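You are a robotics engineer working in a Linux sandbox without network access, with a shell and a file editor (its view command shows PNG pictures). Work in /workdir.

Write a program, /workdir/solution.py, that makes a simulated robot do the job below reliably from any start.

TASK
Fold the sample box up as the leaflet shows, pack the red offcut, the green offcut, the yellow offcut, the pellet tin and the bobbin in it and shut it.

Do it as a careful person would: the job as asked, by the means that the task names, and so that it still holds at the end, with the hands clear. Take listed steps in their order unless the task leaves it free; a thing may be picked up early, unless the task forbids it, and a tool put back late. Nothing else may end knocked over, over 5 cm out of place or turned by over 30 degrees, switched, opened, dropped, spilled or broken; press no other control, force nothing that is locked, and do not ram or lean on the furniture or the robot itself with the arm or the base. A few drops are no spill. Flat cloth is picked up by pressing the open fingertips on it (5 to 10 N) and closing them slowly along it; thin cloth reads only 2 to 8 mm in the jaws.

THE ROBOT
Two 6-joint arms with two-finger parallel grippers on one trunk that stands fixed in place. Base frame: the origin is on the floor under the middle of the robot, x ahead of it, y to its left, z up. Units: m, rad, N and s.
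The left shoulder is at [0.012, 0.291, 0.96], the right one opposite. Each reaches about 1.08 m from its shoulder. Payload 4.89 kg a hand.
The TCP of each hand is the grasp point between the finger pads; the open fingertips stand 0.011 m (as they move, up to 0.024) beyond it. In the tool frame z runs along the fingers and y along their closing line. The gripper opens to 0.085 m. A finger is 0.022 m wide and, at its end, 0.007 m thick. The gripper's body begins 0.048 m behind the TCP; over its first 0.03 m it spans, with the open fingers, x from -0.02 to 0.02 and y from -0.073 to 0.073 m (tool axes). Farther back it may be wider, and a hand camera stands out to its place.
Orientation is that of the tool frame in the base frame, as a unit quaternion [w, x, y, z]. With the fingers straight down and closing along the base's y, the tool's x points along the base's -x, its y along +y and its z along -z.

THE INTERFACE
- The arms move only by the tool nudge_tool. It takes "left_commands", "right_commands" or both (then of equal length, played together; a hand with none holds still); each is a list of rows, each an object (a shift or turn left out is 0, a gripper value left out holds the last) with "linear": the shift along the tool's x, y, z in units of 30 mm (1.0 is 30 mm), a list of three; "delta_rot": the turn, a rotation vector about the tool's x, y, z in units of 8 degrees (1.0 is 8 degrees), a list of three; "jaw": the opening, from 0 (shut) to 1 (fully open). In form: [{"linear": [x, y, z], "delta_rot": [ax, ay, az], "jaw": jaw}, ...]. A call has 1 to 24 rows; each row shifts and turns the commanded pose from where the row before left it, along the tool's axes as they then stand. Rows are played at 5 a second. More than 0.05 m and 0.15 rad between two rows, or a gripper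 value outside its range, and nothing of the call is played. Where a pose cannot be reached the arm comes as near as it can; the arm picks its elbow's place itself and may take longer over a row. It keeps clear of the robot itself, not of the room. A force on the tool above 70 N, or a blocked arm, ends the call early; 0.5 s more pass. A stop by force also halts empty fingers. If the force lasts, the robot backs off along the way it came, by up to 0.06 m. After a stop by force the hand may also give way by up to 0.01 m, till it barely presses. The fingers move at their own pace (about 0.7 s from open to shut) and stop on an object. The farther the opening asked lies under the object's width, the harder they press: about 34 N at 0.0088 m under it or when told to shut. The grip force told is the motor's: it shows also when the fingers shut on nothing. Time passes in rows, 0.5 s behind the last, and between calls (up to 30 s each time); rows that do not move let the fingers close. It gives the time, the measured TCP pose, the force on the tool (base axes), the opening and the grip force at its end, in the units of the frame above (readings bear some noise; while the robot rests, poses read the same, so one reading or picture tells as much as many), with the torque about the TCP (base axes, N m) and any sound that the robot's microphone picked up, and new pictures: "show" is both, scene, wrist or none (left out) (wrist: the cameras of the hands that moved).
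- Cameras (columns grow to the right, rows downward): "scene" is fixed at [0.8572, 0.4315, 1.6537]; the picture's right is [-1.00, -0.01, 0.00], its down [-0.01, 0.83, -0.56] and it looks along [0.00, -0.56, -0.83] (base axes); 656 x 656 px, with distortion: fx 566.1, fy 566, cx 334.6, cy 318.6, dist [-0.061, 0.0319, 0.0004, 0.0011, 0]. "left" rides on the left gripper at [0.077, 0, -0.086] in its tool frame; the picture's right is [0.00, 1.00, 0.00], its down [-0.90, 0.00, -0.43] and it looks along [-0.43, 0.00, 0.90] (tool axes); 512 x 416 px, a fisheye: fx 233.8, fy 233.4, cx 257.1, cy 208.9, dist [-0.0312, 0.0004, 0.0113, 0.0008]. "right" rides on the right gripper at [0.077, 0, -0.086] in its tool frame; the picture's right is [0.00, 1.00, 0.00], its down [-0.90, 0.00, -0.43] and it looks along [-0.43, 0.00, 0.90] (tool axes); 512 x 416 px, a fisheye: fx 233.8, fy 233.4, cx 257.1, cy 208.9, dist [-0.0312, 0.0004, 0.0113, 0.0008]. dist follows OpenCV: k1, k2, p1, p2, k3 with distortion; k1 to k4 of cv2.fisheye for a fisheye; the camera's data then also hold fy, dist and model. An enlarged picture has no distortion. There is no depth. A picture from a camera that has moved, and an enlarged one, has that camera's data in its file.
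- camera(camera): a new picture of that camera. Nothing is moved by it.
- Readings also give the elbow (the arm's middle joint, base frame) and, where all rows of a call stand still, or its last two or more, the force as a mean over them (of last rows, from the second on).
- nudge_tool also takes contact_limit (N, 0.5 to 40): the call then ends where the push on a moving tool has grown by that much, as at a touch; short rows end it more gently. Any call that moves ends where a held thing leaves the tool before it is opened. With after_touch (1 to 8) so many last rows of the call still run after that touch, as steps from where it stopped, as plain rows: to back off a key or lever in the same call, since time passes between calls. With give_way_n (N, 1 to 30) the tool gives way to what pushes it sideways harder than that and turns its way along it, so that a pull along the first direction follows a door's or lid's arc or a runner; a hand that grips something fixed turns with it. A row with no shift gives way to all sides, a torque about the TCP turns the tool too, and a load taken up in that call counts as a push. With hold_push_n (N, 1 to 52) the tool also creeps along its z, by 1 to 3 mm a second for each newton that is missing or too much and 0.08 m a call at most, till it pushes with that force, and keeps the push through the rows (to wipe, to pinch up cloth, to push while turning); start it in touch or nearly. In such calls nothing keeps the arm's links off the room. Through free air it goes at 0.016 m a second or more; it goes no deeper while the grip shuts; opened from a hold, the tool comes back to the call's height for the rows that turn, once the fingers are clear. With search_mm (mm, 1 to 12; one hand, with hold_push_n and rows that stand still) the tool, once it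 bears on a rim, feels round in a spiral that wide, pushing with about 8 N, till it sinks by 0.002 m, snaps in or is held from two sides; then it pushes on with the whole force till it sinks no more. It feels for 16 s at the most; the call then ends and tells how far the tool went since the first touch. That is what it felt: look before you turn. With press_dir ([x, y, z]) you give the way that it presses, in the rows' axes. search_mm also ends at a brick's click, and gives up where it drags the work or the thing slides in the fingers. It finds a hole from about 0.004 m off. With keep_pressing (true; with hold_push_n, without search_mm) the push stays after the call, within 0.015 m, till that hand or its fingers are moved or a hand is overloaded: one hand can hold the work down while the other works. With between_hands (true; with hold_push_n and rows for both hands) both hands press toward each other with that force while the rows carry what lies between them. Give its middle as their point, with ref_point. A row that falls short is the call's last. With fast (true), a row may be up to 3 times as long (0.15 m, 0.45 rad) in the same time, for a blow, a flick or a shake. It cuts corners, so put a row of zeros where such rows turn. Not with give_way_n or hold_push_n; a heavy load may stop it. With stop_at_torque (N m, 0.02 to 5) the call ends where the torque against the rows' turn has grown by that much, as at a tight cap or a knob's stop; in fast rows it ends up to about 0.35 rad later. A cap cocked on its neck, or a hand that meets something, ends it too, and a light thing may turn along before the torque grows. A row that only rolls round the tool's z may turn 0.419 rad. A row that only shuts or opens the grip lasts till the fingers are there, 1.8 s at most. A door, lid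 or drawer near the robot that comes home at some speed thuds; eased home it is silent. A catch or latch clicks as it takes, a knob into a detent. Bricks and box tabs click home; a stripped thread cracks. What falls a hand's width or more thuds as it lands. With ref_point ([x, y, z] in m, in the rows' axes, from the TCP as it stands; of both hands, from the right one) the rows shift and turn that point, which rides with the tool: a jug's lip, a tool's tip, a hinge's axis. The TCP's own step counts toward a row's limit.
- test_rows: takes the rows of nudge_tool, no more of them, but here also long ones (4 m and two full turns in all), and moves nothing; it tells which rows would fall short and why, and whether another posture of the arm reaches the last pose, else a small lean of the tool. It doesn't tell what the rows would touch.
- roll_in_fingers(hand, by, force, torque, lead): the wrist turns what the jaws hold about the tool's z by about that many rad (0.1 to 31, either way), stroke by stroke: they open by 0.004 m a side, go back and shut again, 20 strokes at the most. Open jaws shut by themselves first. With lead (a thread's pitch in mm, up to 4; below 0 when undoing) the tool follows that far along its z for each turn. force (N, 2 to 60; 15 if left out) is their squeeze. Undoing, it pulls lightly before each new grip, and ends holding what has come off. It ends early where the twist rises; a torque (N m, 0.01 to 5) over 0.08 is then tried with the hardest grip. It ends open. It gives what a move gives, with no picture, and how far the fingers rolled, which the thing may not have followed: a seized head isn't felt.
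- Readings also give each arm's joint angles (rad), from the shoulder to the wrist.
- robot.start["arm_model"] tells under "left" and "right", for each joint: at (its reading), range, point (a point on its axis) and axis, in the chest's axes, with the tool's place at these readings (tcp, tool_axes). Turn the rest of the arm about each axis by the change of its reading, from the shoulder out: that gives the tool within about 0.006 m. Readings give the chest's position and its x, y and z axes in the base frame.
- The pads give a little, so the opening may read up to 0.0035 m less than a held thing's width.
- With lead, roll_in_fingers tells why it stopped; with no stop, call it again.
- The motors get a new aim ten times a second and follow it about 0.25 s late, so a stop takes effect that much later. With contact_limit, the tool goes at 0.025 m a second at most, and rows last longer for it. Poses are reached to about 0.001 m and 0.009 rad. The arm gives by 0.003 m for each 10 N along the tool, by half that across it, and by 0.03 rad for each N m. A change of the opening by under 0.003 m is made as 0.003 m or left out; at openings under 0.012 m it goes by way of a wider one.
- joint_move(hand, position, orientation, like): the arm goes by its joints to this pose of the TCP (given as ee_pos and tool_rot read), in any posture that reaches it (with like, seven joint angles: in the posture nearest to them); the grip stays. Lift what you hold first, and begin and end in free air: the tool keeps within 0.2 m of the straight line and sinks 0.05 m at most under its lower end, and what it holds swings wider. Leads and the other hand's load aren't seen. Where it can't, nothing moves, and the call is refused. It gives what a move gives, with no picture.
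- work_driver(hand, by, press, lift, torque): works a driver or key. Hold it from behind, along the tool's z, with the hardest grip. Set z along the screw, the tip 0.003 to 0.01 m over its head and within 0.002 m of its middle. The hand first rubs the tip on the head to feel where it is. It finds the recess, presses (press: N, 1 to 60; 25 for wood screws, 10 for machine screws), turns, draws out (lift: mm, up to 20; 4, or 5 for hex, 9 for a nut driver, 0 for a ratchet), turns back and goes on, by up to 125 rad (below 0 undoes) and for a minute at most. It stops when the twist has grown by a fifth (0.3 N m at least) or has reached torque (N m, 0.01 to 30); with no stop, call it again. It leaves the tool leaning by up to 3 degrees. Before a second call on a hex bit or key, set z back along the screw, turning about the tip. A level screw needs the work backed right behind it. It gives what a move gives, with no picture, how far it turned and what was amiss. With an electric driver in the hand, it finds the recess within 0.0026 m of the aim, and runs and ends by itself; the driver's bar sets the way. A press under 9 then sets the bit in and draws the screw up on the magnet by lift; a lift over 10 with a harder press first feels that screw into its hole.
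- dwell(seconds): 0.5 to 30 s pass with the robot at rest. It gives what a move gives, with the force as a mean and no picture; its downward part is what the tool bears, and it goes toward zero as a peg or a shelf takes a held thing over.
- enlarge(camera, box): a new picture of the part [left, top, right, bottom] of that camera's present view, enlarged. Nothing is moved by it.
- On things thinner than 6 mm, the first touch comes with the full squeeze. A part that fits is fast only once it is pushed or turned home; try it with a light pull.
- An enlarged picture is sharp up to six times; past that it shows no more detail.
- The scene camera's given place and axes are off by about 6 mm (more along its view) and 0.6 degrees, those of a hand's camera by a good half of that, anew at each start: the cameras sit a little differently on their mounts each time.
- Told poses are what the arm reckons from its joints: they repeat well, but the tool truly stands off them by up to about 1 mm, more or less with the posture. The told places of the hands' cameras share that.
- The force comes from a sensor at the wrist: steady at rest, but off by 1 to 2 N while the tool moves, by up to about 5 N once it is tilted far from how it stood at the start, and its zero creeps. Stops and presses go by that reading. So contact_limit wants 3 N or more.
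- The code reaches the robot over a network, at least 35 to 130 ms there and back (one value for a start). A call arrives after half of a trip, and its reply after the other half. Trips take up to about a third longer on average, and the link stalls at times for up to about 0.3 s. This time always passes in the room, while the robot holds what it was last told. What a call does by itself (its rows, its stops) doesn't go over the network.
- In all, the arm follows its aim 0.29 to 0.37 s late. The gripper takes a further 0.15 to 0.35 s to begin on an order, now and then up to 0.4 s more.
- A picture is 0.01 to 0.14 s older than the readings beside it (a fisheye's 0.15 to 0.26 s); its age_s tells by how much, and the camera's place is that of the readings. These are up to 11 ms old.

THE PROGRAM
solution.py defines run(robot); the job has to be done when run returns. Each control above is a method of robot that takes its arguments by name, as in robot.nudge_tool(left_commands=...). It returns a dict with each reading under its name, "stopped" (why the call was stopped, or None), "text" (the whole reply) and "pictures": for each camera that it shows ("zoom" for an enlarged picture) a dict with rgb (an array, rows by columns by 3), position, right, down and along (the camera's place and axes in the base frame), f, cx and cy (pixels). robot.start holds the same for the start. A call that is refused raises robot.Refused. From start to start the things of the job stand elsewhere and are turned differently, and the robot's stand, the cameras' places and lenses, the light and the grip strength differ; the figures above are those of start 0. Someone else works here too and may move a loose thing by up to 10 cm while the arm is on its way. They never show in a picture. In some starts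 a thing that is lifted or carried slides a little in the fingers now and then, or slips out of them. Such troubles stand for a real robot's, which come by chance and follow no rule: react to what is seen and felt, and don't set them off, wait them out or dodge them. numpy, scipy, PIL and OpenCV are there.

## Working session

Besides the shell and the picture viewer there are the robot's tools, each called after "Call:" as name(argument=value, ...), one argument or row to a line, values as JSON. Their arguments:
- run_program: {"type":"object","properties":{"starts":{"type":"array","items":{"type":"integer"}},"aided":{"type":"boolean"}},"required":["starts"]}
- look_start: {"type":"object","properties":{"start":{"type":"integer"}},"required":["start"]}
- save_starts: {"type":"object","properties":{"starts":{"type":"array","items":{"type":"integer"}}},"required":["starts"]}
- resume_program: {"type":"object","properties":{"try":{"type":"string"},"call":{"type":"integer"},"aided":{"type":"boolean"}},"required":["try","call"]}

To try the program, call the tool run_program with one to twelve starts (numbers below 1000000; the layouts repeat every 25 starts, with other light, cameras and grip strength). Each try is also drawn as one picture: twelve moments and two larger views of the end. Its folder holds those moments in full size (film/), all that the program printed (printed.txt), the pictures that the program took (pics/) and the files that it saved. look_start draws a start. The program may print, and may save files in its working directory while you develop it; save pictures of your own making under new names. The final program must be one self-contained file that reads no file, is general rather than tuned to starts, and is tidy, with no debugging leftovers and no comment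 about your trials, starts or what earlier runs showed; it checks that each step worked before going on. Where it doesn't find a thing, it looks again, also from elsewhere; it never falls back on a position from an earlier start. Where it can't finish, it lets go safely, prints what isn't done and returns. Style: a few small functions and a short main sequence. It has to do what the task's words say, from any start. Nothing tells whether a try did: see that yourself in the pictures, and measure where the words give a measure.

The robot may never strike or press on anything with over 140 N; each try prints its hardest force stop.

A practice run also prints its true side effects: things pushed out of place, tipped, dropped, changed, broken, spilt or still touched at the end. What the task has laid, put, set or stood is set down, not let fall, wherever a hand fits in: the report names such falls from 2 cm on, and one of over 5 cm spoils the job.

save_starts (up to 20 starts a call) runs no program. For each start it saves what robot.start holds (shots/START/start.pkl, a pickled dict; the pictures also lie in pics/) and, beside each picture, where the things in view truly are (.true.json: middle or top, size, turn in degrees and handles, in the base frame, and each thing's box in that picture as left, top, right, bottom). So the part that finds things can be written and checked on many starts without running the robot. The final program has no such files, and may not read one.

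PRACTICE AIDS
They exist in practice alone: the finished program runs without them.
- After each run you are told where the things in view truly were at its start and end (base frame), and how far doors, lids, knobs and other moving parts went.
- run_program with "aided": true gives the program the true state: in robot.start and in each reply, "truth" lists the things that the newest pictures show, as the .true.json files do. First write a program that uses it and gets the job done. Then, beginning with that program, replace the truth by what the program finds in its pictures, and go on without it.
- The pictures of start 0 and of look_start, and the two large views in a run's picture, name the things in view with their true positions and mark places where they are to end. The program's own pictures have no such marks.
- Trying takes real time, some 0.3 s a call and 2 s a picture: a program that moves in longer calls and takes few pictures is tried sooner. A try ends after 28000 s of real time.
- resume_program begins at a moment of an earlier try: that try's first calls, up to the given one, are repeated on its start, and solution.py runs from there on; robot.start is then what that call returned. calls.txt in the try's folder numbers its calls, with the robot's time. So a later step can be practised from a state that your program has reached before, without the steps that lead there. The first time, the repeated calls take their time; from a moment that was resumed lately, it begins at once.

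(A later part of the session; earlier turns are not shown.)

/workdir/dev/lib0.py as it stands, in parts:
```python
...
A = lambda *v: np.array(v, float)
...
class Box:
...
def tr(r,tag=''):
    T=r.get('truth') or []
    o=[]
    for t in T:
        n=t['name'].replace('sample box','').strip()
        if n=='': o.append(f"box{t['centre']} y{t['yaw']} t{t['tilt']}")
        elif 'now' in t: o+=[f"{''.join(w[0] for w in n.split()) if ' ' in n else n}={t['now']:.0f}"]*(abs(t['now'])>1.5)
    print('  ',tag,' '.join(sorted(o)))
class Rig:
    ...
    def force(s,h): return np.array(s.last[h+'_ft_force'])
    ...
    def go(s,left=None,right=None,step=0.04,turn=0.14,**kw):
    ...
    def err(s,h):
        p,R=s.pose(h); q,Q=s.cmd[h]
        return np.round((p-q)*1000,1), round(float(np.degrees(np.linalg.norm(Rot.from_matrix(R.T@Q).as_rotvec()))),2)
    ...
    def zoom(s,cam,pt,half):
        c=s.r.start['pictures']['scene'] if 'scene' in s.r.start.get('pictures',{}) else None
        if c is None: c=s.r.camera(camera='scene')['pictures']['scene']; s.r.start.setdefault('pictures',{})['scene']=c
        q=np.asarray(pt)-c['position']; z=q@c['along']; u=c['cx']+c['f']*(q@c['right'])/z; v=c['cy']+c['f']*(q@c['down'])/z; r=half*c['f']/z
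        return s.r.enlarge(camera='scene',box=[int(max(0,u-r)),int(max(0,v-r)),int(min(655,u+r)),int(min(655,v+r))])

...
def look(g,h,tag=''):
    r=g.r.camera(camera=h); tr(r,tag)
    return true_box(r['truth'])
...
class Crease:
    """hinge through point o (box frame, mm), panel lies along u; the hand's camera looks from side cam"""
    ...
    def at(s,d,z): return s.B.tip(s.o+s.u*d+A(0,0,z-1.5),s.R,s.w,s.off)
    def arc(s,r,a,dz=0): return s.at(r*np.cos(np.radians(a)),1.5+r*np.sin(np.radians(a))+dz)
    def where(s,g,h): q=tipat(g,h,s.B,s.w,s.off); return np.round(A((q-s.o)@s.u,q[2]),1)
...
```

Call:
resume_program(
  try="018_start6",
  call=44,
  aided=true,
)

```text
start 6: the program ran to its end; ended at 106 s after 14 calls; force stops 0; side effects: lot box is still touched; picture: runs/019_start6/film.png
truly, at the start (base frame, m): sample box middle [0.72, -0.067, 0.741], turned 6.0 degrees; red offcut middle [0.86, -0.315, 0.752], turned 91.0 degrees; sample box inside top [0.72, -0.065, 0.743], turned 6.0 degrees; green offcut middle [0.988, -0.199, 0.752], turned -66.0 degrees; yellow offcut middle [0.872, -0.437, 0.752], turned -87.0 degrees; pellet tin middle [1.072, -0.335, 0.755], turned 130.0 degrees; bobbin middle [0.903, 0.484, 0.755], turned 98.0 degrees; sample box left lid wing middle [0.591, 0.13, 0.741], turned to 0.0 degrees (shut 90.0, open 0.0); sample box left back ear middle [0.593, 0.025, 0.741], turned to 0.0 degrees (shut 90.0, open 0.0); sample box lid middle [0.697, 0.139, 0.741], turned to 0.0 degrees (shut 90.0, open 0.0); sample box back wall middle [0.708, 0.039, 0.741], turned to -0.0 degrees (shut 90.0, open 0.0); sample box inner wall middle [0.738, -0.227, 0.741], turned to -0.0 degrees (shut 90.0, open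 0.0); sample box left side middle [0.605, -0.08, 0.741], turned to 0.0 degrees (shut 90.0, open 0.0); sample box lid flap middle [0.686, 0.235, 0.741], turned to 0.0 degrees (shut 90.0, open 0.0); sample box left front ear middle [0.617, -0.187, 0.741], turned to -0.0 degrees (shut 90.0, open 0.0); sample box wall top middle [0.735, -0.2, 0.741], turned to -0.0 degrees (shut 90.0, open 0.0)
truly, at the end (base frame, m): sample box middle [0.724, -0.066, 0.741], turned 7.0 degrees; red offcut middle [0.86, -0.315, 0.752], turned 91.0 degrees; sample box inside top [0.724, -0.065, 0.743], turned 7.0 degrees; green offcut middle [0.988, -0.199, 0.752], turned -66.0 degrees; yellow offcut middle [0.872, -0.437, 0.752], turned -87.0 degrees; pellet tin middle [1.072, -0.335, 0.755], turned 130.0 degrees; bobbin middle [0.903, 0.484, 0.755], turned 98.0 degrees; sample box back wall middle [0.711, 0.039, 0.742], turned to 0.7 degrees (shut 90.0, open 0.0); sample box left back ear middle [0.612, 0.026, 0.764], turned to -1.3 degrees (shut 90.0, open 0.0); sample box right back ear middle [0.811, 0.051, 0.764], turned to -1.2 degrees (shut 90.0, open 0.0); sample box left side middle [0.626, -0.079, 0.765], turned to 70.9 degrees (shut 90.0, open 0.0); sample box right side middle [0.823, -0.054, 0.765], turned to 70.8 degrees (shut 90.0, open 0.0); sample box wall top middle [0.741, -0.199, 0.742], turned to -0.2 degrees (shut 90.0, open 0.0); sample box left front ear middle [0.663, -0.157, 0.774], turned to 81.8 degrees (shut 90.0, open 0.0); sample box right front ear middle [0.806, -0.139, 0.774], turned to 82.3 degrees (shut 90.0, open 0.0); sample box front wall middle [0.738, -0.172, 0.742], turned to 0.8 degrees (shut 90.0, open 0.0)
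truly, parts that move: sample box left lid wing turns from 90 (shut) to 0 (open) degrees: 0 at the start, 0 to 0 on the way, 0 at the end; sample box left back ear turns from 90 (shut) to 0 (open) degrees: 0 at the start, -1.4 to 0.5 on the way, -1.3 at the end; sample box lid turns from 90 (shut) to 0 (open) degrees: 0 at the start, -0.7 to 0 on the way, -0.7 at the end; sample box back wall turns from 90 (shut) to 0 (open) degrees: -0 at the start, -0 to 0.7 on the way, 0.7 at the end; sample box inner wall turns from 90 (shut) to 0 (open) degrees: -0 at the start, -0.2 to -0 on the way, -0.2 at the end; sample box left side turns from 90 (shut) to 0 (open) degrees: 0 at the start, 0 to 133.6 on the way, 70.9 at the end; sample box lid flap turns from 90 (shut) to 0 (open) degrees: 0 at the start, 0 to 0 on the way, 0 at the end; sample box left front ear turns from 90 (shut) to 0 (open) degrees: -0 at the start, -1.2 to 159.4 on the way, 81.8 at the end
   start box[0.724, -0.066, 0.741] y7.0 t0 lfe=82 ls=71 rfe=82 rs=71
STOP stopped in row 6 (right hand): the force on the tool changed by as muc
z 0.8999999999999999 squeeze [-1.2 -8.8 -1.5] [102.3   1.8]
top [-0.3  0.6 -1.5] [58.2 82.6]
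   55 box[0.724, -0.066, 0.741] y7.0 t0 lfe=82 ls=71 rfe=82
up t=102.9 l:e[0.  0.1 0. ] F[ 1.2 -0.6 41.2] r:e[ 0.4 -1.1  0.9] F[-0.2 -0.5  0.2]
   90 box[0.724, -0.066, 0.741] y7.0 t0 lfe=82 ls=71 rfe=82 rs=71
   rest box[0.724, -0.066, 0.741] y7.0 t0 lfe=82 ls=71 rfe=82 rs=71
```

```bash
cd /workdir && cat > dev/e3.py <<'EOF'
def run(robot):
    g=Rig(robot); B=Box((0.724,-0.066),7.0); g.jaw['left']=0; h='right'
    B=look(g,h)
    C=Crease(B,(0,-81.5),(0,-1),(-1,0)); L=103.5
    g.go(right=[C.at(60,110)])
    g.go(**{h:[(*C.at(L+8,70),C.w/0.085),C.at(L+8,7)]})
    hit=not g.go(**{h:[C.at(L+8,-4)]},contact_limit=3,step=0.002)
    z=C.where(g,h)[1]+0.3; f0=g.force(h)
    def rep(t): print(t,np.round(C.B.R.T@(g.force(h)-f0),1),C.where(g,h))
    g.go(**{h:[C.at(L+1,z)]},step=0.004); rep('near')
    g.go(**{h:[C.at(L-2,z)]},step=0.004); rep('2')
    g.go(**{h:[C.at(L-7,z)]},step=0.004); rep('7'); look(g,h)
    for a in (2,4,7,10,15,20,30):
        g.go(**{h:[C.arc(L-7,a,z-1.5)]},step=0.004); rep(a)
        if a in (4,10,30): look(g,h)
EOF
cat dev/lib0.py dev/e3.py > solution.py
```

```text
(no output)
```

Call:
resume_program(
  try="018_start6",
  call=44,
  aided=true,
)

```text
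start 6: the program ran to its end; ended at 109 s after 18 calls; force stops 0; side effects: lot box is still touched; lot box inner is still touched; picture: runs/020_start6/film.png
truly, at the start (base frame, m): sample box middle [0.72, -0.067, 0.741], turned 6.0 degrees; red offcut middle [0.86, -0.315, 0.752], turned 91.0 degrees; sample box inside top [0.72, -0.065, 0.743], turned 6.0 degrees; green offcut middle [0.988, -0.199, 0.752], turned -66.0 degrees; yellow offcut middle [0.872, -0.437, 0.752], turned -87.0 degrees; pellet tin middle [1.072, -0.335, 0.755], turned 130.0 degrees; bobbin middle [0.903, 0.484, 0.755], turned 98.0 degrees; sample box left lid wing middle [0.591, 0.13, 0.741], turned to 0.0 degrees (shut 90.0, open 0.0); sample box left back ear middle [0.593, 0.025, 0.741], turned to 0.0 degrees (shut 90.0, open 0.0); sample box lid middle [0.697, 0.139, 0.741], turned to 0.0 degrees (shut 90.0, open 0.0); sample box back wall middle [0.708, 0.039, 0.741], turned to -0.0 degrees (shut 90.0, open 0.0); sample box inner wall middle [0.738, -0.227, 0.741], turned to -0.0 degrees (shut 90.0, open 0.0); sample box left side middle [0.605, -0.08, 0.741], turned to 0.0 degrees (shut 90.0, open 0.0); sample box lid flap middle [0.686, 0.235, 0.741], turned to 0.0 degrees (shut 90.0, open 0.0); sample box left front ear middle [0.617, -0.187, 0.741], turned to -0.0 degrees (shut 90.0, open 0.0); sample box wall top middle [0.735, -0.2, 0.741], turned to -0.0 degrees (shut 90.0, open 0.0)
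truly, at the end (base frame, m): sample box middle [0.724, -0.066, 0.741], turned 7.0 degrees; red offcut middle [0.86, -0.315, 0.752], turned 91.0 degrees; sample box inside top [0.724, -0.064, 0.743], turned 7.0 degrees; green offcut middle [0.988, -0.199, 0.752], turned -66.0 degrees; yellow offcut middle [0.872, -0.437, 0.752], turned -87.0 degrees; pellet tin middle [1.072, -0.335, 0.755], turned 130.0 degrees; bobbin middle [0.903, 0.484, 0.755], turned 98.0 degrees; sample box inner wall middle [0.743, -0.216, 0.776], turned to 11.4 degrees (shut 90.0, open 0.0); sample box back wall middle [0.711, 0.04, 0.742], turned to 0.6 degrees (shut 90.0, open 0.0); sample box wall top middle [0.741, -0.196, 0.758], turned to 12.7 degrees (shut 90.0, open 0.0); sample box front wall middle [0.738, -0.17, 0.749], turned to 17.7 degrees (shut 90.0, open 0.0); sample box left front ear middle [0.663, -0.156, 0.774], turned to 81.8 degrees (shut 90.0, open 0.0); sample box right front ear middle [0.806, -0.138, 0.774], turned to 82.4 degrees (shut 90.0, open 0.0); sample box left back ear middle [0.612, 0.027, 0.764], turned to -1.3 degrees (shut 90.0, open 0.0); sample box right back ear middle [0.811, 0.052, 0.764], turned to -1.2 degrees (shut 90.0, open 0.0); sample box left side middle [0.626, -0.078, 0.765], turned to 70.9 degrees (shut 90.0, open 0.0)
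truly, parts that move: sample box left lid wing turns from 90 (shut) to 0 (open) degrees: 0 at the start, 0 to 0 on the way, 0 at the end; sample box left back ear turns from 90 (shut) to 0 (open) degrees: 0 at the start, -1.3 to 0 on the way, -1.3 at the end; sample box lid turns from 90 (shut) to 0 (open) degrees: 0 at the start, -0.7 to 0 on the way, -0.7 at the end; sample box back wall turns from 90 (shut) to 0 (open) degrees: -0 at the start, -0 to 0.6 on the way, 0.6 at the end; sample box inner wall turns from 90 (shut) to 0 (open) degrees: -0 at the start, -0 to 11.4 on the way, 11.4 at the end; sample box left side turns from 90 (shut) to 0 (open) degrees: 0 at the start, 0 to 70.9 on the way, 70.9 at the end; sample box lid flap turns from 90 (shut) to 0 (open) degrees: 0 at the start, 0 to 0 on the way, 0 at the end; sample box left front ear turns from 90 (shut) to 0 (open) degrees: -0 at the start, -0 to 81.8 on the way, 81.8 at the end
    box[0.724, -0.066, 0.741] y7.0 t0 lfe=82 ls=71 rfe=82 rs=71
STOP stopped in row 6 (right hand): the force on the tool changed by as muc
near [-0.1 -0.4 -2.1] [105.4   1.1]
2 [ 0.5 -1.9 -1.4] [102.5   0.7]
7 [  0.6 -12.   -1.4] [102.    1.2]
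    box[0.725, -0.066, 0.741] y7.0 t0 lfe=82 ls=71 rfe=82
2 [  2.2 -11.2  -1.7] [101.5   4.9]
4 [  1.6 -10.6  -1.5] [101.2   7.8]
    box[0.724, -0.066, 0.741] y7.0 t0 iw=3 lfe=82 ls=71 rfe=82 wt=3
7 [ 1.6 -9.2 -1.3] [100.2  12.9]
10 [ 0.9 -8.3 -1.1] [99.1 18.3]
    box[0.724, -0.066, 0.741] y7.0 t0 fw=4 iw=6 lfe=82 ls=71 rfe=82 wt=6
15 [ 0.3 -8.2 -1.4] [96.8 26.4]
20 [ 1.5 -7.1 -0.9] [93.9 34.1]
30 [ 1.8 -5.6 -0.9] [86.  50.3]
    box[0.724, -0.066, 0.741] y7.0 t0 fw=18 iw=11 lfe=82 ls=71 rfe=82 wt=13
```

```bash
cd /workdir && python3 - <<'EOF'
s=open('dev/lib0.py').read()
s+='''
def ang(g,cams=('right',),tag=''):
    T={}
    for c in cams:
        for t in g.r.camera(camera=c)['truth']: T[t['name']]=t
    tr({'truth':list(T.values())},tag)
'''
open('dev/lib0.py','w').write(s)
EOF
cat > dev/e3.py <<'EOF'
def run(robot):
    g=Rig(robot); g.jaw['left']=0; h='right'
    B=look(g,h)
    C=Crease(B,(0,-81.5),(0,-1),(-1,0)); L=103.5
    g.go(right=[C.at(60,110)])
    g.go(**{h:[(*C.at(L+8,70),C.w/0.085),C.at(L+8,7)]})
    hit=not g.go(**{h:[C.at(L+8,-4)]},contact_limit=3,step=0.002)
    z=C.where(g,h)[1]+0.3; f0=g.force(h)
    def rep(t): print(t,np.round(C.B.R.T@(g.force(h)-f0),1),C.where(g,h))
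    g.go(**{h:[C.at(L+1,z),C.at(L-7,z)]},step=0.004); rep('7')
    g.go(**{h:[C.arc(L-7-a/8,a,z-1.5) for a in range(3,43,3)]}); rep(42); look(g,h)
    for p in [(50,68),(30,64),(14,54),(1,42)]:
        g.go(right=[C.at(*p)],step=0.008); rep(p); ang(g)
    g.go(right=[g.cmd[h]]*15); g.zoom('scene',B.p(0,-60,30),0.17)
    g.go(right=[C.at(30,45),C.at(60,55),C.at(70,110)],step=0.02)
    B=look(g,h,'rest'); g.zoom('scene',B.p(0,-60,30),0.17)
EOF
cat dev/lib0.py dev/e3.py > solution.py
```

```text
(no output)
```

Call:
resume_program(
  try="018_start6",
  call=44,
  aided=true,
)

```text
start 6: the program ran to its end; ended at 114 s after 21 calls; force stops 0; side effects: lot box is still touched; picture: runs/021_start6/film.png
truly, at the start (base frame, m): sample box middle [0.72, -0.067, 0.741], turned 6.0 degrees; red offcut middle [0.86, -0.315, 0.752], turned 91.0 degrees; sample box inside top [0.72, -0.065, 0.743], turned 6.0 degrees; green offcut middle [0.988, -0.199, 0.752], turned -66.0 degrees; yellow offcut middle [0.872, -0.437, 0.752], turned -87.0 degrees; pellet tin middle [1.072, -0.335, 0.755], turned 130.0 degrees; bobbin middle [0.903, 0.484, 0.755], turned 98.0 degrees; sample box left lid wing middle [0.591, 0.13, 0.741], turned to 0.0 degrees (shut 90.0, open 0.0); sample box left back ear middle [0.593, 0.025, 0.741], turned to 0.0 degrees (shut 90.0, open 0.0); sample box lid middle [0.697, 0.139, 0.741], turned to 0.0 degrees (shut 90.0, open 0.0); sample box back wall middle [0.708, 0.039, 0.741], turned to -0.0 degrees (shut 90.0, open 0.0); sample box inner wall middle [0.738, -0.227, 0.741], turned to -0.0 degrees (shut 90.0, open 0.0); sample box left side middle [0.605, -0.08, 0.741], turned to 0.0 degrees (shut 90.0,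 open 0.0); sample box lid flap middle [0.686, 0.235, 0.741], turned to 0.0 degrees (shut 90.0, open 0.0); sample box left front ear middle [0.617, -0.187, 0.741], turned to -0.0 degrees (shut 90.0, open 0.0); sample box wall top middle [0.735, -0.2, 0.741], turned to -0.0 degrees (shut 90.0, open 0.0)
truly, at the end (base frame, m): sample box middle [0.725, -0.066, 0.741], turned 7.0 degrees; red offcut middle [0.86, -0.315, 0.752], turned 91.0 degrees; sample box inside top [0.724, -0.065, 0.743], turned 7.0 degrees; green offcut middle [0.988, -0.199, 0.752], turned -66.0 degrees; yellow offcut middle [0.872, -0.437, 0.752], turned -87.0 degrees; pellet tin middle [1.072, -0.335, 0.755], turned 130.0 degrees; bobbin middle [0.903, 0.484, 0.755], turned 98.0 degrees; sample box back wall middle [0.711, 0.039, 0.742], turned to 0.6 degrees (shut 90.0, open 0.0); sample box left back ear middle [0.612, 0.026, 0.764], turned to -1.3 degrees (shut 90.0, open 0.0); sample box right back ear middle [0.811, 0.051, 0.764], turned to -1.2 degrees (shut 90.0, open 0.0); sample box left front ear middle [0.663, -0.157, 0.774], turned to 81.8 degrees (shut 90.0, open 0.0); sample box right front ear middle [0.806, -0.139, 0.774], turned to 82.4 degrees (shut 90.0, open 0.0); sample box left side middle [0.626, -0.079, 0.765], turned to 70.9 degrees (shut 90.0, open 0.0); sample box right side middle [0.823, -0.054, 0.765], turned to 70.8 degrees (shut 90.0, open 0.0); sample box front wall middle [0.738, -0.172, 0.742], turned to -0.0 degrees (shut 90.0, open 0.0); sample box wall top middle [0.741, -0.199, 0.742], turned to -0.0 degrees (shut 90.0, open 0.0)
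truly, parts that move: sample box left lid wing turns from 90 (shut) to 0 (open) degrees: 0 at the start, 0 to 0 on the way, 0 at the end; sample box left back ear turns from 90 (shut) to 0 (open) degrees: 0 at the start, -1.3 to 0 on the way, -1.3 at the end; sample box lid turns from 90 (shut) to 0 (open) degrees: 0 at the start, -0.7 to 0 on the way, -0.7 at the end; sample box back wall turns from 90 (shut) to 0 (open) degrees: -0 at the start, -0 to 0.6 on the way, 0.6 at the end; sample box inner wall turns from 90 (shut) to 0 (open) degrees: -0 at the start, -0 to -0 on the way, -0 at the end; sample box left side turns from 90 (shut) to 0 (open) degrees: 0 at the start, 0 to 70.9 on the way, 70.9 at the end; sample box lid flap turns from 90 (shut) to 0 (open) degrees: 0 at the start, 0 to 0 on the way, 0 at the end; sample box left front ear turns from 90 (shut) to 0 (open) degrees: -0 at the start, -0 to 81.8 on the way, 81.8 at the end
    box[0.724, -0.066, 0.741] y7.0 t0 lfe=82 ls=71 rfe=82 rs=71
STOP stopped in row 6 (right hand): the force on the tool changed by as muc
7 [ 0.8 -1.6  0.8] [97.7  3.4]
42 [ 0.5  0.1 -1.9] [68.2 62. ]
    box[0.725, -0.066, 0.741] y7.0 t0 lfe=82 ls=71 rfe=82
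(50, 68) [ 0.9 -0.1 -2.2] [50.5 68.3]
    box[0.725, -0.066, 0.741] y7.0 t0 lfe=82 ls=71 rfe=82
(30, 64) [ 0.6  0.  -1.4] [30.9 64.5]
    box[0.725, -0.066, 0.741] y7.0 t0 lfe=82 ls=71 rfe=82
(14, 54) [ 0.8 -0.1 -1.5] [14.3 53.7]
    box[0.725, -0.066, 0.741] y7.0 t0 lfe=82 ls=71 rfe=82 rs=71
(1, 42) [ 0.3  0.2 -1.7] [ 1.  41.6]
    box[0.725, -0.066, 0.741] y7.0 t0 lfe=82 ls=71 rfe=82 rs=71
   rest box[0.725, -0.066, 0.741] y7.0 t0 lfe=82 ls=71 rfe=82 rs=71
```

```bash
cd /workdir && cat > dev/e3.py <<'EOF'
def run(robot):
    g=Rig(robot); g.jaw['left']=0; h='right'
    B=look(g,h); L=103.5
    for lean in (6,3):
        C=Crease(B,(0,-81.5),(0,-1),(-1,0),lean=lean)
        g.go(right=[C.at(L+8,110 if lean==6 else 20)])
        g.go(**{h:[(*C.at(L+8,20),C.w/0.085),C.at(L+8,6)]})
        f0=g.force(h)
        def rep(t): print(t,np.round(C.B.R.T@(g.force(h)-f0),1),C.where(g,h),end=' | ')
        hit=not g.go(**{h:[C.at(L+8,-4)]},contact_limit=3,step=0.002)
        z0=C.where(g,h)[1]; rep('touch'); print()
        for dz in (0,-1,-2,-3.5):
            z=z0+dz
            g.go(**{h:[C.at(L+8,z)]}); rep(dz)
            g.go(**{h:[C.at(L+1,z),C.at(L-7,z)]},step=0.004); rep('sq')
            g.go(**{h:[C.at(L-7,z0+9)]},step=0.004); rep('up'); print()
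            g.go(**{h:[C.at(L-7,z0+1),C.at(L+8,z0+1)]},step=0.008)
    look(g,h)
EOF
cat dev/lib0.py dev/e3.py > solution.py
```

```text
(no output)
```

Call:
resume_program(
  try="018_start6",
  call=44,
  aided=true,
)

```text
start 6: the program ran to its end; ended at 142 s after 40 calls; force stops 0; side effects: lot box is still touched; picture: runs/022_start6/film.png
truly, at the start (base frame, m): sample box middle [0.72, -0.067, 0.741], turned 6.0 degrees; red offcut middle [0.86, -0.315, 0.752], turned 91.0 degrees; sample box inside top [0.72, -0.065, 0.743], turned 6.0 degrees; green offcut middle [0.988, -0.199, 0.752], turned -66.0 degrees; yellow offcut middle [0.872, -0.437, 0.752], turned -87.0 degrees; pellet tin middle [1.072, -0.335, 0.755], turned 130.0 degrees; bobbin middle [0.903, 0.484, 0.755], turned 98.0 degrees; sample box left lid wing middle [0.591, 0.13, 0.741], turned to 0.0 degrees (shut 90.0, open 0.0); sample box left back ear middle [0.593, 0.025, 0.741], turned to 0.0 degrees (shut 90.0, open 0.0); sample box lid middle [0.697, 0.139, 0.741], turned to 0.0 degrees (shut 90.0, open 0.0); sample box back wall middle [0.708, 0.039, 0.741], turned to -0.0 degrees (shut 90.0, open 0.0); sample box inner wall middle [0.738, -0.227, 0.741], turned to -0.0 degrees (shut 90.0, open 0.0); sample box left side middle [0.605, -0.08, 0.741], turned to 0.0 degrees (shut 90.0, open 0.0); sample box lid flap middle [0.686, 0.235, 0.741], turned to 0.0 degrees (shut 90.0, open 0.0); sample box left front ear middle [0.617, -0.187, 0.741], turned to -0.0 degrees (shut 90.0, open 0.0); sample box wall top middle [0.735, -0.2, 0.741], turned to -0.0 degrees (shut 90.0, open 0.0)
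truly, at the end (base frame, m): sample box middle [0.725, -0.065, 0.741], turned 7.0 degrees; red offcut middle [0.86, -0.315, 0.752], turned 91.0 degrees; sample box inside top [0.725, -0.063, 0.743], turned 7.0 degrees; green offcut middle [0.988, -0.199, 0.752], turned -66.0 degrees; yellow offcut middle [0.872, -0.437, 0.752], turned -87.0 degrees; pellet tin middle [1.072, -0.335, 0.755], turned 130.0 degrees; bobbin middle [0.903, 0.484, 0.755], turned 98.0 degrees; sample box inner wall middle [0.746, -0.225, 0.744], turned to 1.3 degrees (shut 90.0, open 0.0); sample box wall top middle [0.742, -0.198, 0.743], turned to 1.2 degrees (shut 90.0, open 0.0); sample box back wall middle [0.711, 0.04, 0.742], turned to 0.6 degrees (shut 90.0, open 0.0); sample box front wall middle [0.738, -0.171, 0.742], turned to 1.1 degrees (shut 90.0, open 0.0); sample box left front ear middle [0.664, -0.156, 0.774], turned to 81.7 degrees (shut 90.0, open 0.0); sample box right front ear middle [0.807, -0.137, 0.774], turned to 82.3 degrees (shut 90.0, open 0.0); sample box left back ear middle [0.612, 0.027, 0.764], turned to -1.3 degrees (shut 90.0, open 0.0); sample box right back ear middle [0.811, 0.052, 0.764], turned to -1.1 degrees (shut 90.0, open 0.0); sample box left side middle [0.626, -0.078, 0.765], turned to 70.9 degrees (shut 90.0, open 0.0)
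truly, parts that move: sample box left lid wing turns from 90 (shut) to 0 (open) degrees: 0 at the start, 0 to 0 on the way, 0 at the end; sample box left back ear turns from 90 (shut) to 0 (open) degrees: 0 at the start, -1.3 to 0 on the way, -1.3 at the end; sample box lid turns from 90 (shut) to 0 (open) degrees: 0 at the start, -0.7 to 0 on the way, -0.7 at the end; sample box back wall turns from 90 (shut) to 0 (open) degrees: -0 at the start, -0 to 0.6 on the way, 0.6 at the end; sample box inner wall turns from 90 (shut) to 0 (open) degrees: -0 at the start, -0 to 3.8 on the way, 1.3 at the end; sample box left side turns from 90 (shut) to 0 (open) degrees: 0 at the start, 0 to 70.9 on the way, 70.9 at the end; sample box lid flap turns from 90 (shut) to 0 (open) degrees: 0 at the start, 0 to 0 on the way, 0 at the end; sample box left front ear turns from 90 (shut) to 0 (open) degrees: -0 at the start, -0 to 81.8 on the way, 81.7 at the end
    box[0.724, -0.066, 0.741] y7.0 t0 lfe=82 ls=71 rfe=82 rs=71
STOP stopped in row 5 (right hand): the force on the tool changed by as muc
touch [0.5 0.1 1.6] [111.6   0.8] | 
0 [-0.2 -0.4  0.9] [111.1   0.8] | sq [  0.  -12.5   0. ] [102.1   1.5] | up [ -1.4 -10.7   0.1] [101.1   9.6] | 
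-1 [-1.6  1.1  2.2] [111.6   0.7] | sq [ -0.7 -12.2   0.2] [101.6   0.6] | up [ -0.6 -11.5  -0.1] [100.9  10. ] | 
-2 [-1.7  0.5  3.5] [111.8   0.5] | sq [ -0.5 -11.9   1.5] [101.8   0.4] | up [ -1.1 -10.8  -0.1] [101.    9.7] | 
-3.5 [ 0.2 -0.7  4.8] [112.2  -0.1] | sq [-0.5 -9.9  5.9] [101.6   0.3] | up [ 1.  -9.  -0.3] [100.9   9.4] | 
STOP stopped in row 5 (right hand): the force on the tool changed by as muc
touch [-0.3  0.   0.8] [111.4   0.3] | 
0 [-0.7  0.5  1.2] [111.6   0.3] | sq [ -0.1 -13.9   0.1] [101.4   0.3] | up [ -0.5 -11.   -0.1] [100.3   9.9] | 
-1 [-0.5 -0.   0.8] [111.4   0.6] | sq [ -1.3 -13.4   2.8] [101.2   0. ] | up [-0.  -9.9  0. ] [100.2   9.1] | 
-2 [-2.   0.5  3.3] [111.4   0.1] | sq [ -1.6 -13.7   2.6] [101.    0.3] | up [ -0.5 -10.2  -0.1] [100.2   9.5] | 
-3.5 [ 0.2 -0.3  5.6] [111.8   0.1] | sq [ -0.  -12.1   5. ] [101.2   0.2] | up [  0.1 -12.    0.9] [100.    9.6] | 
    box[0.725, -0.065, 0.741] y7.0 t0 lfe=82 ls=71 rfe=82
```

```bash
cd /workdir && cat > dev/e3.py <<'EOF'
def run(robot):
    g=Rig(robot); g.jaw['left']=0; h='right'
    B=look(g,h)
    C=Crease(B,(0,-81.5),(0,-1),(-1,0),lean=4); L=103.5
    g.go(right=[C.at(60,110)])
    g.go(**{h:[(*C.at(L+8,70),C.w/0.085),C.at(L+8,7)]})
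    f0=g.force(h)
    def rep(t): print(t,np.round(C.B.R.T@(g.force(h)-f0),1),C.where(g,h))
    g.go(**{h:[C.at(L+8,-2.5),C.at(L+1,-2.5),C.at(L-7,-2.5)]},step=0.004); rep('7')
    g.go(**{h:[C.arc(L-7-a/8,a) for a in range(0,43,3)]}); rep(42); look(g,h)
    for p in [(50,68),(30,64),(14,54),(1,42)]:
        g.go(right=[C.at(*p)],step=0.008); rep(p); ang(g)
    g.go(right=[g.cmd[h]]*15); g.zoom('scene',B.p(0,-60,30),0.17)
    g.go(right=[C.at(30,45),C.at(60,55),C.at(70,110)],step=0.02)
    B=look(g,h,'rest'); g.zoom('scene',B.p(0,-60,30),0.17)
EOF
cat dev/lib0.py dev/e3.py > solution.py
```

```text
(no output)
```

Call:
resume_program(
  try="018_start6",
  call=44,
  aided=true,
)

```text
start 6: the program ran to its end; ended at 113 s after 20 calls; force stops 0; side effects: lot box is still touched; picture: runs/023_start6/film.png
truly, at the start (base frame, m): sample box middle [0.72, -0.067, 0.741], turned 6.0 degrees; red offcut middle [0.86, -0.315, 0.752], turned 91.0 degrees; sample box inside top [0.72, -0.065, 0.743], turned 6.0 degrees; green offcut middle [0.988, -0.199, 0.752], turned -66.0 degrees; yellow offcut middle [0.872, -0.437, 0.752], turned -87.0 degrees; pellet tin middle [1.072, -0.335, 0.755], turned 130.0 degrees; bobbin middle [0.903, 0.484, 0.755], turned 98.0 degrees; sample box left lid wing middle [0.591, 0.13, 0.741], turned to 0.0 degrees (shut 90.0, open 0.0); sample box left back ear middle [0.593, 0.025, 0.741], turned to 0.0 degrees (shut 90.0, open 0.0); sample box lid middle [0.697, 0.139, 0.741], turned to 0.0 degrees (shut 90.0, open 0.0); sample box back wall middle [0.708, 0.039, 0.741], turned to -0.0 degrees (shut 90.0, open 0.0); sample box inner wall middle [0.738, -0.227, 0.741], turned to -0.0 degrees (shut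 90.0, open 0.0); sample box left side middle [0.605, -0.08, 0.741], turned to 0.0 degrees (shut 90.0, open 0.0); sample box lid flap middle [0.686, 0.235, 0.741], turned to 0.0 degrees (shut 90.0, open 0.0); sample box left front ear middle [0.617, -0.187, 0.741], turned to -0.0 degrees (shut 90.0, open 0.0); sample box wall top middle [0.735, -0.2, 0.741], turned to -0.0 degrees (shut 90.0, open 0.0)
truly, at the end (base frame, m): sample box middle [0.724, -0.066, 0.741], turned 7.0 degrees; red offcut middle [0.86, -0.315, 0.752], turned 91.0 degrees; sample box inside top [0.724, -0.064, 0.743], turned 7.0 degrees; green offcut middle [0.988, -0.199, 0.752], turned -66.0 degrees; yellow offcut middle [0.872, -0.437, 0.752], turned -87.0 degrees; pellet tin middle [1.072, -0.335, 0.755], turned 130.0 degrees; bobbin middle [0.903, 0.484, 0.755], turned 98.0 degrees; sample box back wall middle [0.711, 0.04, 0.742], turned to 0.7 degrees (shut 90.0, open 0.0); sample box left back ear middle [0.612, 0.027, 0.764], turned to -1.3 degrees (shut 90.0, open 0.0); sample box right back ear middle [0.811, 0.051, 0.764], turned to -1.2 degrees (shut 90.0, open 0.0); sample box left front ear middle [0.663, -0.157, 0.774], turned to 81.7 degrees (shut 90.0, open 0.0); sample box right front ear middle [0.806, -0.138, 0.774], turned to 82.3 degrees (shut 90.0, open 0.0); sample box left side middle [0.626, -0.078, 0.765], turned to 70.9 degrees (shut 90.0, open 0.0); sample box front wall middle [0.738, -0.171, 0.742], turned to -0.1 degrees (shut 90.0, open 0.0); sample box right side middle [0.823, -0.054, 0.765], turned to 70.8 degrees (shut 90.0, open 0.0); sample box wall top middle [0.741, -0.199, 0.742], turned to 6.4 degrees (shut 90.0, open 0.0)
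truly, parts that move: sample box left lid wing turns from 90 (shut) to 0 (open) degrees: 0 at the start, 0 to 0 on the way, 0 at the end; sample box left back ear turns from 90 (shut) to 0 (open) degrees: 0 at the start, -1.3 to 0 on the way, -1.3 at the end; sample box lid turns from 90 (shut) to 0 (open) degrees: 0 at the start, -0.7 to 0 on the way, -0.7 at the end; sample box back wall turns from 90 (shut) to 0 (open) degrees: -0 at the start, -0 to 0.7 on the way, 0.7 at the end; sample box inner wall turns from 90 (shut) to 0 (open) degrees: -0 at the start, -1.6 to -0 on the way, -1.6 at the end; sample box left side turns from 90 (shut) to 0 (open) degrees: 0 at the start, 0 to 70.9 on the way, 70.9 at the end; sample box lid flap turns from 90 (shut) to 0 (open) degrees: 0 at the start, 0 to 0 on the way, 0 at the end; sample box left front ear turns from 90 (shut) to 0 (open) degrees: -0 at the start, -0 to 81.8 on the way, 81.7 at the end
    box[0.724, -0.066, 0.741] y7.0 t0 lfe=82 ls=71 rfe=82 rs=71
7 [ -0.1 -12.8   3.8] [102.2   0.2]
42 [ 0.3 -0.3 -1.5] [68.  62.5]
    box[0.724, -0.066, 0.741] y7.0 t0 iw=-2 lfe=82 ls=71 rfe=82 wt=6
(50, 68) [-0.  -0.2 -0.9] [50.5 68.3]
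    box[0.724, -0.066, 0.741] y7.0 t0 iw=-2 lfe=82 ls=71 rfe=82 wt=6
(30, 64) [-0.1 -0.3  0. ] [30.6 64.1]
    box[0.724, -0.066, 0.741] y7.0 t0 iw=-2 lfe=82 ls=71 rfe=82 wt=6
(14, 54) [ 0.  -0.4 -0.4] [14.7 53.9]
    box[0.724, -0.066, 0.741] y7.0 t0 lfe=82 ls=71 rfe=82 rs=71 wt=6
(1, 42) [ 0.4  0.  -0.6] [ 1.5 42.1]
    box[0.724, -0.066, 0.741] y7.0 t0 lfe=82 ls=71 rfe=82 rs=71 wt=6
   rest box[0.724, -0.066, 0.741] y7.0 t0 lfe=82 ls=71 rfe=82 rs=71 wt=6
```

```bash
cd /workdir && cat > dev/e3.py <<'EOF'
def run(robot):
    g=Rig(robot); g.jaw['left']=0; h='right'
    B=Box((0.7244,-0.0660),7.0)
    C=Crease(B,(0,-81.5),(0,-1),(-1,0),lean=4); L=103.5
    f0=A(0,0,0)
    def rep(t): print(t,np.round(C.B.R.T@(g.force(h)-f0),1),C.where(g,h))
    rep('start'); g.cmd[h]=C.at(L-7,-2.5); print(g.err(h))
    for a0,a1 in ((0,9),(12,15),(18,21),(24,30)):
        g.go(**{h:[C.arc(L-7-a/8,a) for a in range(a0,a1+1,3)]}); rep(a1); look(g,h)
EOF
cat dev/lib0.py dev/e3.py > solution.py; tail -22 runs/023_start6/calls.txt | head -8
```

```text
43 89.7 s nudge_tool
44 89.8 s camera
45 89.9 s camera
46 93.1 s nudge_tool
47 94.6 s nudge_tool
48 96.7 s nudge_tool
49 100.5 s nudge_tool
50 100.6 s camera
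```

Call:
resume_program(
  try="023_start6",
  call=48,
  aided=true,
)

```text
start 6: the program ran to its end; ended at 102 s after 8 calls; force stops 0; side effects: lot box is still touched; lot box inner is still touched; picture: runs/024_start6/film.png
truly, at the start (base frame, m): sample box middle [0.72, -0.067, 0.741], turned 6.0 degrees; red offcut middle [0.86, -0.315, 0.752], turned 91.0 degrees; sample box inside top [0.72, -0.065, 0.743], turned 6.0 degrees; green offcut middle [0.988, -0.199, 0.752], turned -66.0 degrees; yellow offcut middle [0.872, -0.437, 0.752], turned -87.0 degrees; pellet tin middle [1.072, -0.335, 0.755], turned 130.0 degrees; bobbin middle [0.903, 0.484, 0.755], turned 98.0 degrees; sample box left lid wing middle [0.591, 0.13, 0.741], turned to 0.0 degrees (shut 90.0, open 0.0); sample box left back ear middle [0.593, 0.025, 0.741], turned to 0.0 degrees (shut 90.0, open 0.0); sample box lid middle [0.697, 0.139, 0.741], turned to 0.0 degrees (shut 90.0, open 0.0); sample box back wall middle [0.708, 0.039, 0.741], turned to -0.0 degrees (shut 90.0, open 0.0); sample box inner wall middle [0.738, -0.227, 0.741], turned to -0.0 degrees (shut 90.0, open 0.0); sample box left side middle [0.605, -0.08, 0.741], turned to 0.0 degrees (shut 90.0, open 0.0); sample box lid flap middle [0.686, 0.235, 0.741], turned to 0.0 degrees (shut 90.0, open 0.0); sample box left front ear middle [0.617, -0.187, 0.741], turned to -0.0 degrees (shut 90.0, open 0.0); sample box wall top middle [0.735, -0.2, 0.741], turned to -0.0 degrees (shut 90.0, open 0.0)
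truly, at the end (base frame, m): sample box middle [0.724, -0.066, 0.741], turned 7.0 degrees; red offcut middle [0.86, -0.315, 0.752], turned 91.0 degrees; sample box inside top [0.724, -0.064, 0.743], turned 7.0 degrees; green offcut middle [0.988, -0.199, 0.752], turned -66.0 degrees; yellow offcut middle [0.872, -0.437, 0.752], turned -87.0 degrees; pellet tin middle [1.072, -0.335, 0.755], turned 130.0 degrees; bobbin middle [0.903, 0.484, 0.755], turned 98.0 degrees; sample box inner wall middle [0.743, -0.216, 0.774], turned to 14.4 degrees (shut 90.0, open 0.0); sample box back wall middle [0.711, 0.04, 0.742], turned to 0.6 degrees (shut 90.0, open 0.0); sample box wall top middle [0.741, -0.197, 0.754], turned to 21.4 degrees (shut 90.0, open 0.0); sample box front wall middle [0.738, -0.171, 0.747], turned to 12.3 degrees (shut 90.0, open 0.0); sample box right front ear middle [0.806, -0.138, 0.774], turned to 82.4 degrees (shut 90.0, open 0.0); sample box left front ear middle [0.663, -0.156, 0.774], turned to 81.8 degrees (shut 90.0, open 0.0); sample box left back ear middle [0.612, 0.027, 0.764], turned to -1.3 degrees (shut 90.0, open 0.0); sample box right back ear middle [0.811, 0.052, 0.764], turned to -1.2 degrees (shut 90.0, open 0.0); sample box left side middle [0.626, -0.078, 0.765], turned to 70.9 degrees (shut 90.0, open 0.0)
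truly, parts that move: sample box left lid wing turns from 90 (shut) to 0 (open) degrees: 0 at the start, 0 to 0 on the way, 0 at the end; sample box left back ear turns from 90 (shut) to 0 (open) degrees: 0 at the start, -1.3 to 0 on the way, -1.3 at the end; sample box lid turns from 90 (shut) to 0 (open) degrees: 0 at the start, -0.7 to 0 on the way, -0.7 at the end; sample box back wall turns from 90 (shut) to 0 (open) degrees: -0 at the start, -0 to 0.6 on the way, 0.6 at the end; sample box inner wall turns from 90 (shut) to 0 (open) degrees: -0 at the start, -0 to 14.4 on the way, 14.4 at the end; sample box left side turns from 90 (shut) to 0 (open) degrees: 0 at the start, 0 to 70.9 on the way, 70.9 at the end; sample box lid flap turns from 90 (shut) to 0 (open) degrees: 0 at the start, 0 to 0 on the way, 0 at the end; sample box left front ear turns from 90 (shut) to 0 (open) degrees: -0 at the start, -0 to 81.8 on the way, 81.8 at the end
start [ -0.4 -13.4   4.9] [102.3   0.1]
(array([ 1.9, -5.4,  2. ]), 0.85)
9 [  0.5 -12.    1.5] [99.4 17.5]
    box[0.724, -0.066, 0.741] y7.0 t0 fw=2 iw=8 lfe=82 ls=71 rfe=82 wt=8
15 [  0.4 -11.9   3. ] [96.  27.5]
    box[0.724, -0.066, 0.741] y7.0 t0 fw=4 iw=11 lfe=82 ls=71 rfe=82 wt=12
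21 [ 0.6 -9.6  2. ] [92.2 36.6]
    box[0.724, -0.066, 0.741] y7.0 t0 fw=8 iw=13 lfe=82 ls=71 rfe=82 wt=14
30 [ 2.1 -7.6  2.4] [83.8 49.5]
    box[0.724, -0.066, 0.741] y7.0 t0 fw=12 iw=14 lfe=82 ls=71 rfe=82 wt=21
```

```bash
cd /workdir && cat > dev/e3.py <<'EOF'
def run(robot):
    g=Rig(robot); g.jaw['left']=0; h='right'
    B=Box((0.7244,-0.0660),7.0)
    C=Crease(B,(0,-81.5),(0,-1),(-1,0),lean=4); L=103.5
    f0=A(0,0,0)
    def rep(t): print(t,np.round(C.B.R.T@(g.force(h)-f0),1),C.where(g,h))
    g.cmd[h]=C.at(L-7,-2.5)
    g.go(**{h:[C.arc(L-7-a/8,a) for a in range(0,19,3)]+[C.arc(L-7-18/8,18)]*3}); rep(18)
    g.go(**{h:[C.arc(L-2,14),C.arc(L+5,10),C.at(L+6,-1)]},step=0.005); look(g,h)
    g.go(**{h:[C.at(L-4,-1)]+[C.arc(L-5-a/4,a,-1.5) for a in range(3,43,3)]},step=0.005); rep(42); look(g,h)
    for p in [(48,60),(30,58),(14,52),(1,42)]:
        g.go(right=[C.at(*p)],step=0.008); rep(p); ang(g)
    g.go(right=[g.cmd[h]]*15); g.zoom('scene',B.p(0,-60,30),0.17)
    g.go(right=[C.at(30,45),C.at(60,55),C.at(70,110)],step=0.02)
    B=look(g,h,'rest'); g.zoom('scene',B.p(0,-60,30),0.17)
EOF
cat dev/lib0.py dev/e3.py > solution.py
```

```text
(no output)
```

Call:
resume_program(
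  try="023_start6",
  call=48,
  aided=true,
)

```text
start 6: the program ran to its end; ended at 120 s after 19 calls; force stops 0; side effects: lot box is still touched; picture: runs/025_start6/film.png
truly, at the start (base frame, m): sample box middle [0.72, -0.067, 0.741], turned 6.0 degrees; red offcut middle [0.86, -0.315, 0.752], turned 91.0 degrees; sample box inside top [0.72, -0.065, 0.743], turned 6.0 degrees; green offcut middle [0.988, -0.199, 0.752], turned -66.0 degrees; yellow offcut middle [0.872, -0.437, 0.752], turned -87.0 degrees; pellet tin middle [1.072, -0.335, 0.755], turned 130.0 degrees; bobbin middle [0.903, 0.484, 0.755], turned 98.0 degrees; sample box left lid wing middle [0.591, 0.13, 0.741], turned to 0.0 degrees (shut 90.0, open 0.0); sample box left back ear middle [0.593, 0.025, 0.741], turned to 0.0 degrees (shut 90.0, open 0.0); sample box lid middle [0.697, 0.139, 0.741], turned to 0.0 degrees (shut 90.0, open 0.0); sample box back wall middle [0.708, 0.039, 0.741], turned to -0.0 degrees (shut 90.0, open 0.0); sample box inner wall middle [0.738, -0.227, 0.741], turned to -0.0 degrees (shut 90.0, open 0.0); sample box left side middle [0.605, -0.08, 0.741], turned to 0.0 degrees (shut 90.0, open 0.0); sample box lid flap middle [0.686, 0.235, 0.741], turned to 0.0 degrees (shut 90.0, open 0.0); sample box left front ear middle [0.617, -0.187, 0.741], turned to -0.0 degrees (shut 90.0, open 0.0); sample box wall top middle [0.735, -0.2, 0.741], turned to -0.0 degrees (shut 90.0, open 0.0)
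truly, at the end (base frame, m): sample box middle [0.724, -0.066, 0.741], turned 7.0 degrees; red offcut middle [0.86, -0.315, 0.752], turned 91.0 degrees; sample box inside top [0.724, -0.064, 0.743], turned 7.0 degrees; green offcut middle [0.988, -0.199, 0.752], turned -66.0 degrees; yellow offcut middle [0.872, -0.437, 0.752], turned -87.0 degrees; pellet tin middle [1.072, -0.335, 0.755], turned 130.0 degrees; bobbin middle [0.903, 0.484, 0.755], turned 98.0 degrees; sample box back wall middle [0.711, 0.04, 0.742], turned to 0.6 degrees (shut 90.0, open 0.0); sample box left back ear middle [0.612, 0.027, 0.764], turned to -1.3 degrees (shut 90.0, open 0.0); sample box right back ear middle [0.811, 0.052, 0.764], turned to -1.2 degrees (shut 90.0, open 0.0); sample box left front ear middle [0.663, -0.156, 0.774], turned to 81.8 degrees (shut 90.0, open 0.0); sample box right front ear middle [0.806, -0.138, 0.774], turned to 82.3 degrees (shut 90.0, open 0.0); sample box left side middle [0.626, -0.078, 0.765], turned to 70.9 degrees (shut 90.0, open 0.0); sample box front wall middle [0.738, -0.171, 0.742], turned to 0.1 degrees (shut 90.0, open 0.0); sample box right side middle [0.823, -0.053, 0.765], turned to 70.8 degrees (shut 90.0, open 0.0); sample box wall top middle [0.741, -0.199, 0.742], turned to 12.2 degrees (shut 90.0, open 0.0)
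truly, parts that move: sample box left lid wing turns from 90 (shut) to 0 (open) degrees: 0 at the start, 0 to 0 on the way, 0 at the end; sample box left back ear turns from 90 (shut) to 0 (open) degrees: 0 at the start, -1.3 to 0 on the way, -1.3 at the end; sample box lid turns from 90 (shut) to 0 (open) degrees: 0 at the start, -0.7 to 0 on the way, -0.7 at the end; sample box back wall turns from 90 (shut) to 0 (open) degrees: -0 at the start, -0 to 0.6 on the way, 0.6 at the end; sample box inner wall turns from 90 (shut) to 0 (open) degrees: -0 at the start, -1.5 to 12.4 on the way, -1.5 at the end; sample box left side turns from 90 (shut) to 0 (open) degrees: 0 at the start, 0 to 70.9 on the way, 70.9 at the end; sample box lid flap turns from 90 (shut) to 0 (open) degrees: 0 at the start, 0 to 0 on the way, 0 at the end; sample box left front ear turns from 90 (shut) to 0 (open) degrees: -0 at the start, -0 to 81.8 on the way, 81.8 at the end
18 [  2.  -10.7   2.8] [94.1 32. ]
    box[0.724, -0.066, 0.741] y7.0 t0 lfe=82 ls=71 rfe=82
42 [-0.6 -0.7  0. ] [65.5 58.8]
    box[0.724, -0.066, 0.741] y7.0 t0 lfe=82 ls=71 rfe=82 wt=12
(48, 60) [-0.2 -1.   0.1] [47.9 60. ]
    box[0.724, -0.066, 0.741] y7.0 t0 lfe=82 ls=71 rfe=82 wt=12
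(30, 58) [ 0.2 -0.9  0.4] [30.3 58.1]
    box[0.724, -0.066, 0.741] y7.0 t0 lfe=82 ls=71 rfe=82 wt=12
(14, 52) [-0.3 -0.7  0.1] [14.4 52.2]
    box[0.724, -0.066, 0.741] y7.0 t0 lfe=82 ls=71 rfe=82 rs=71 wt=12
(1, 42) [ 0.  -1.3  0.1] [ 1.8 42. ]
    box[0.724, -0.066, 0.741] y7.0 t0 lfe=82 ls=71 rfe=82 rs=71 wt=12
   rest box[0.724, -0.066, 0.741] y7.0 t0 lfe=82 ls=71 rfe=82 rs=71 wt=12
```

```bash
cd /workdir && cat > dev/e3.py <<'EOF'
def run(robot):
    g=Rig(robot); g.jaw['left']=0; h='right'
    B=Box((0.7244,-0.0660),7.0)
    C=Crease(B,(0,-81.5),(0,-1),(-1,0),lean=4); L=103.5
    D=Crease(B,(0,-130),(0,-1),(-1,0),lean=4); M=55
    f0=A(0,0,0)
    def rep(t): print(t,np.round(C.B.R.T@(g.force(h)-f0),1),C.where(g,h))
    g.cmd[h]=C.at(L-7,-2.5)
    g.go(**{h:[D.arc(M-7,a) for a in range(0,51,5)]+[D.arc(M-7,50)]*3}); rep(50); look(g,h)
    g.go(**{h:[D.arc(M,42),D.arc(M+6,30),C.at(L+6,3)]},step=0.008); look(g,h)
    g.go(**{h:[C.at(L-8,3),C.at(L-12,8)]+[C.arc(L-10-a/4,a,-1.5) for a in range(9,43,3)]},step=0.006); rep(42); look(g,h)
    for p in [(44,56),(28,56),(14,52),(1,42)]:
        g.go(right=[C.at(*p)],step=0.008); rep(p); ang(g)
    g.go(right=[g.cmd[h]]*15); g.zoom('scene',B.p(0,-60,30),0.17)
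    g.go(right=[C.at(30,45),C.at(60,55),C.at(70,110)],step=0.02)
    B=look(g,h,'rest'); g.zoom('scene',B.p(0,-60,30),0.17)
EOF
cat dev/lib0.py dev/e3.py > solution.py
```

```text
(no output)
```

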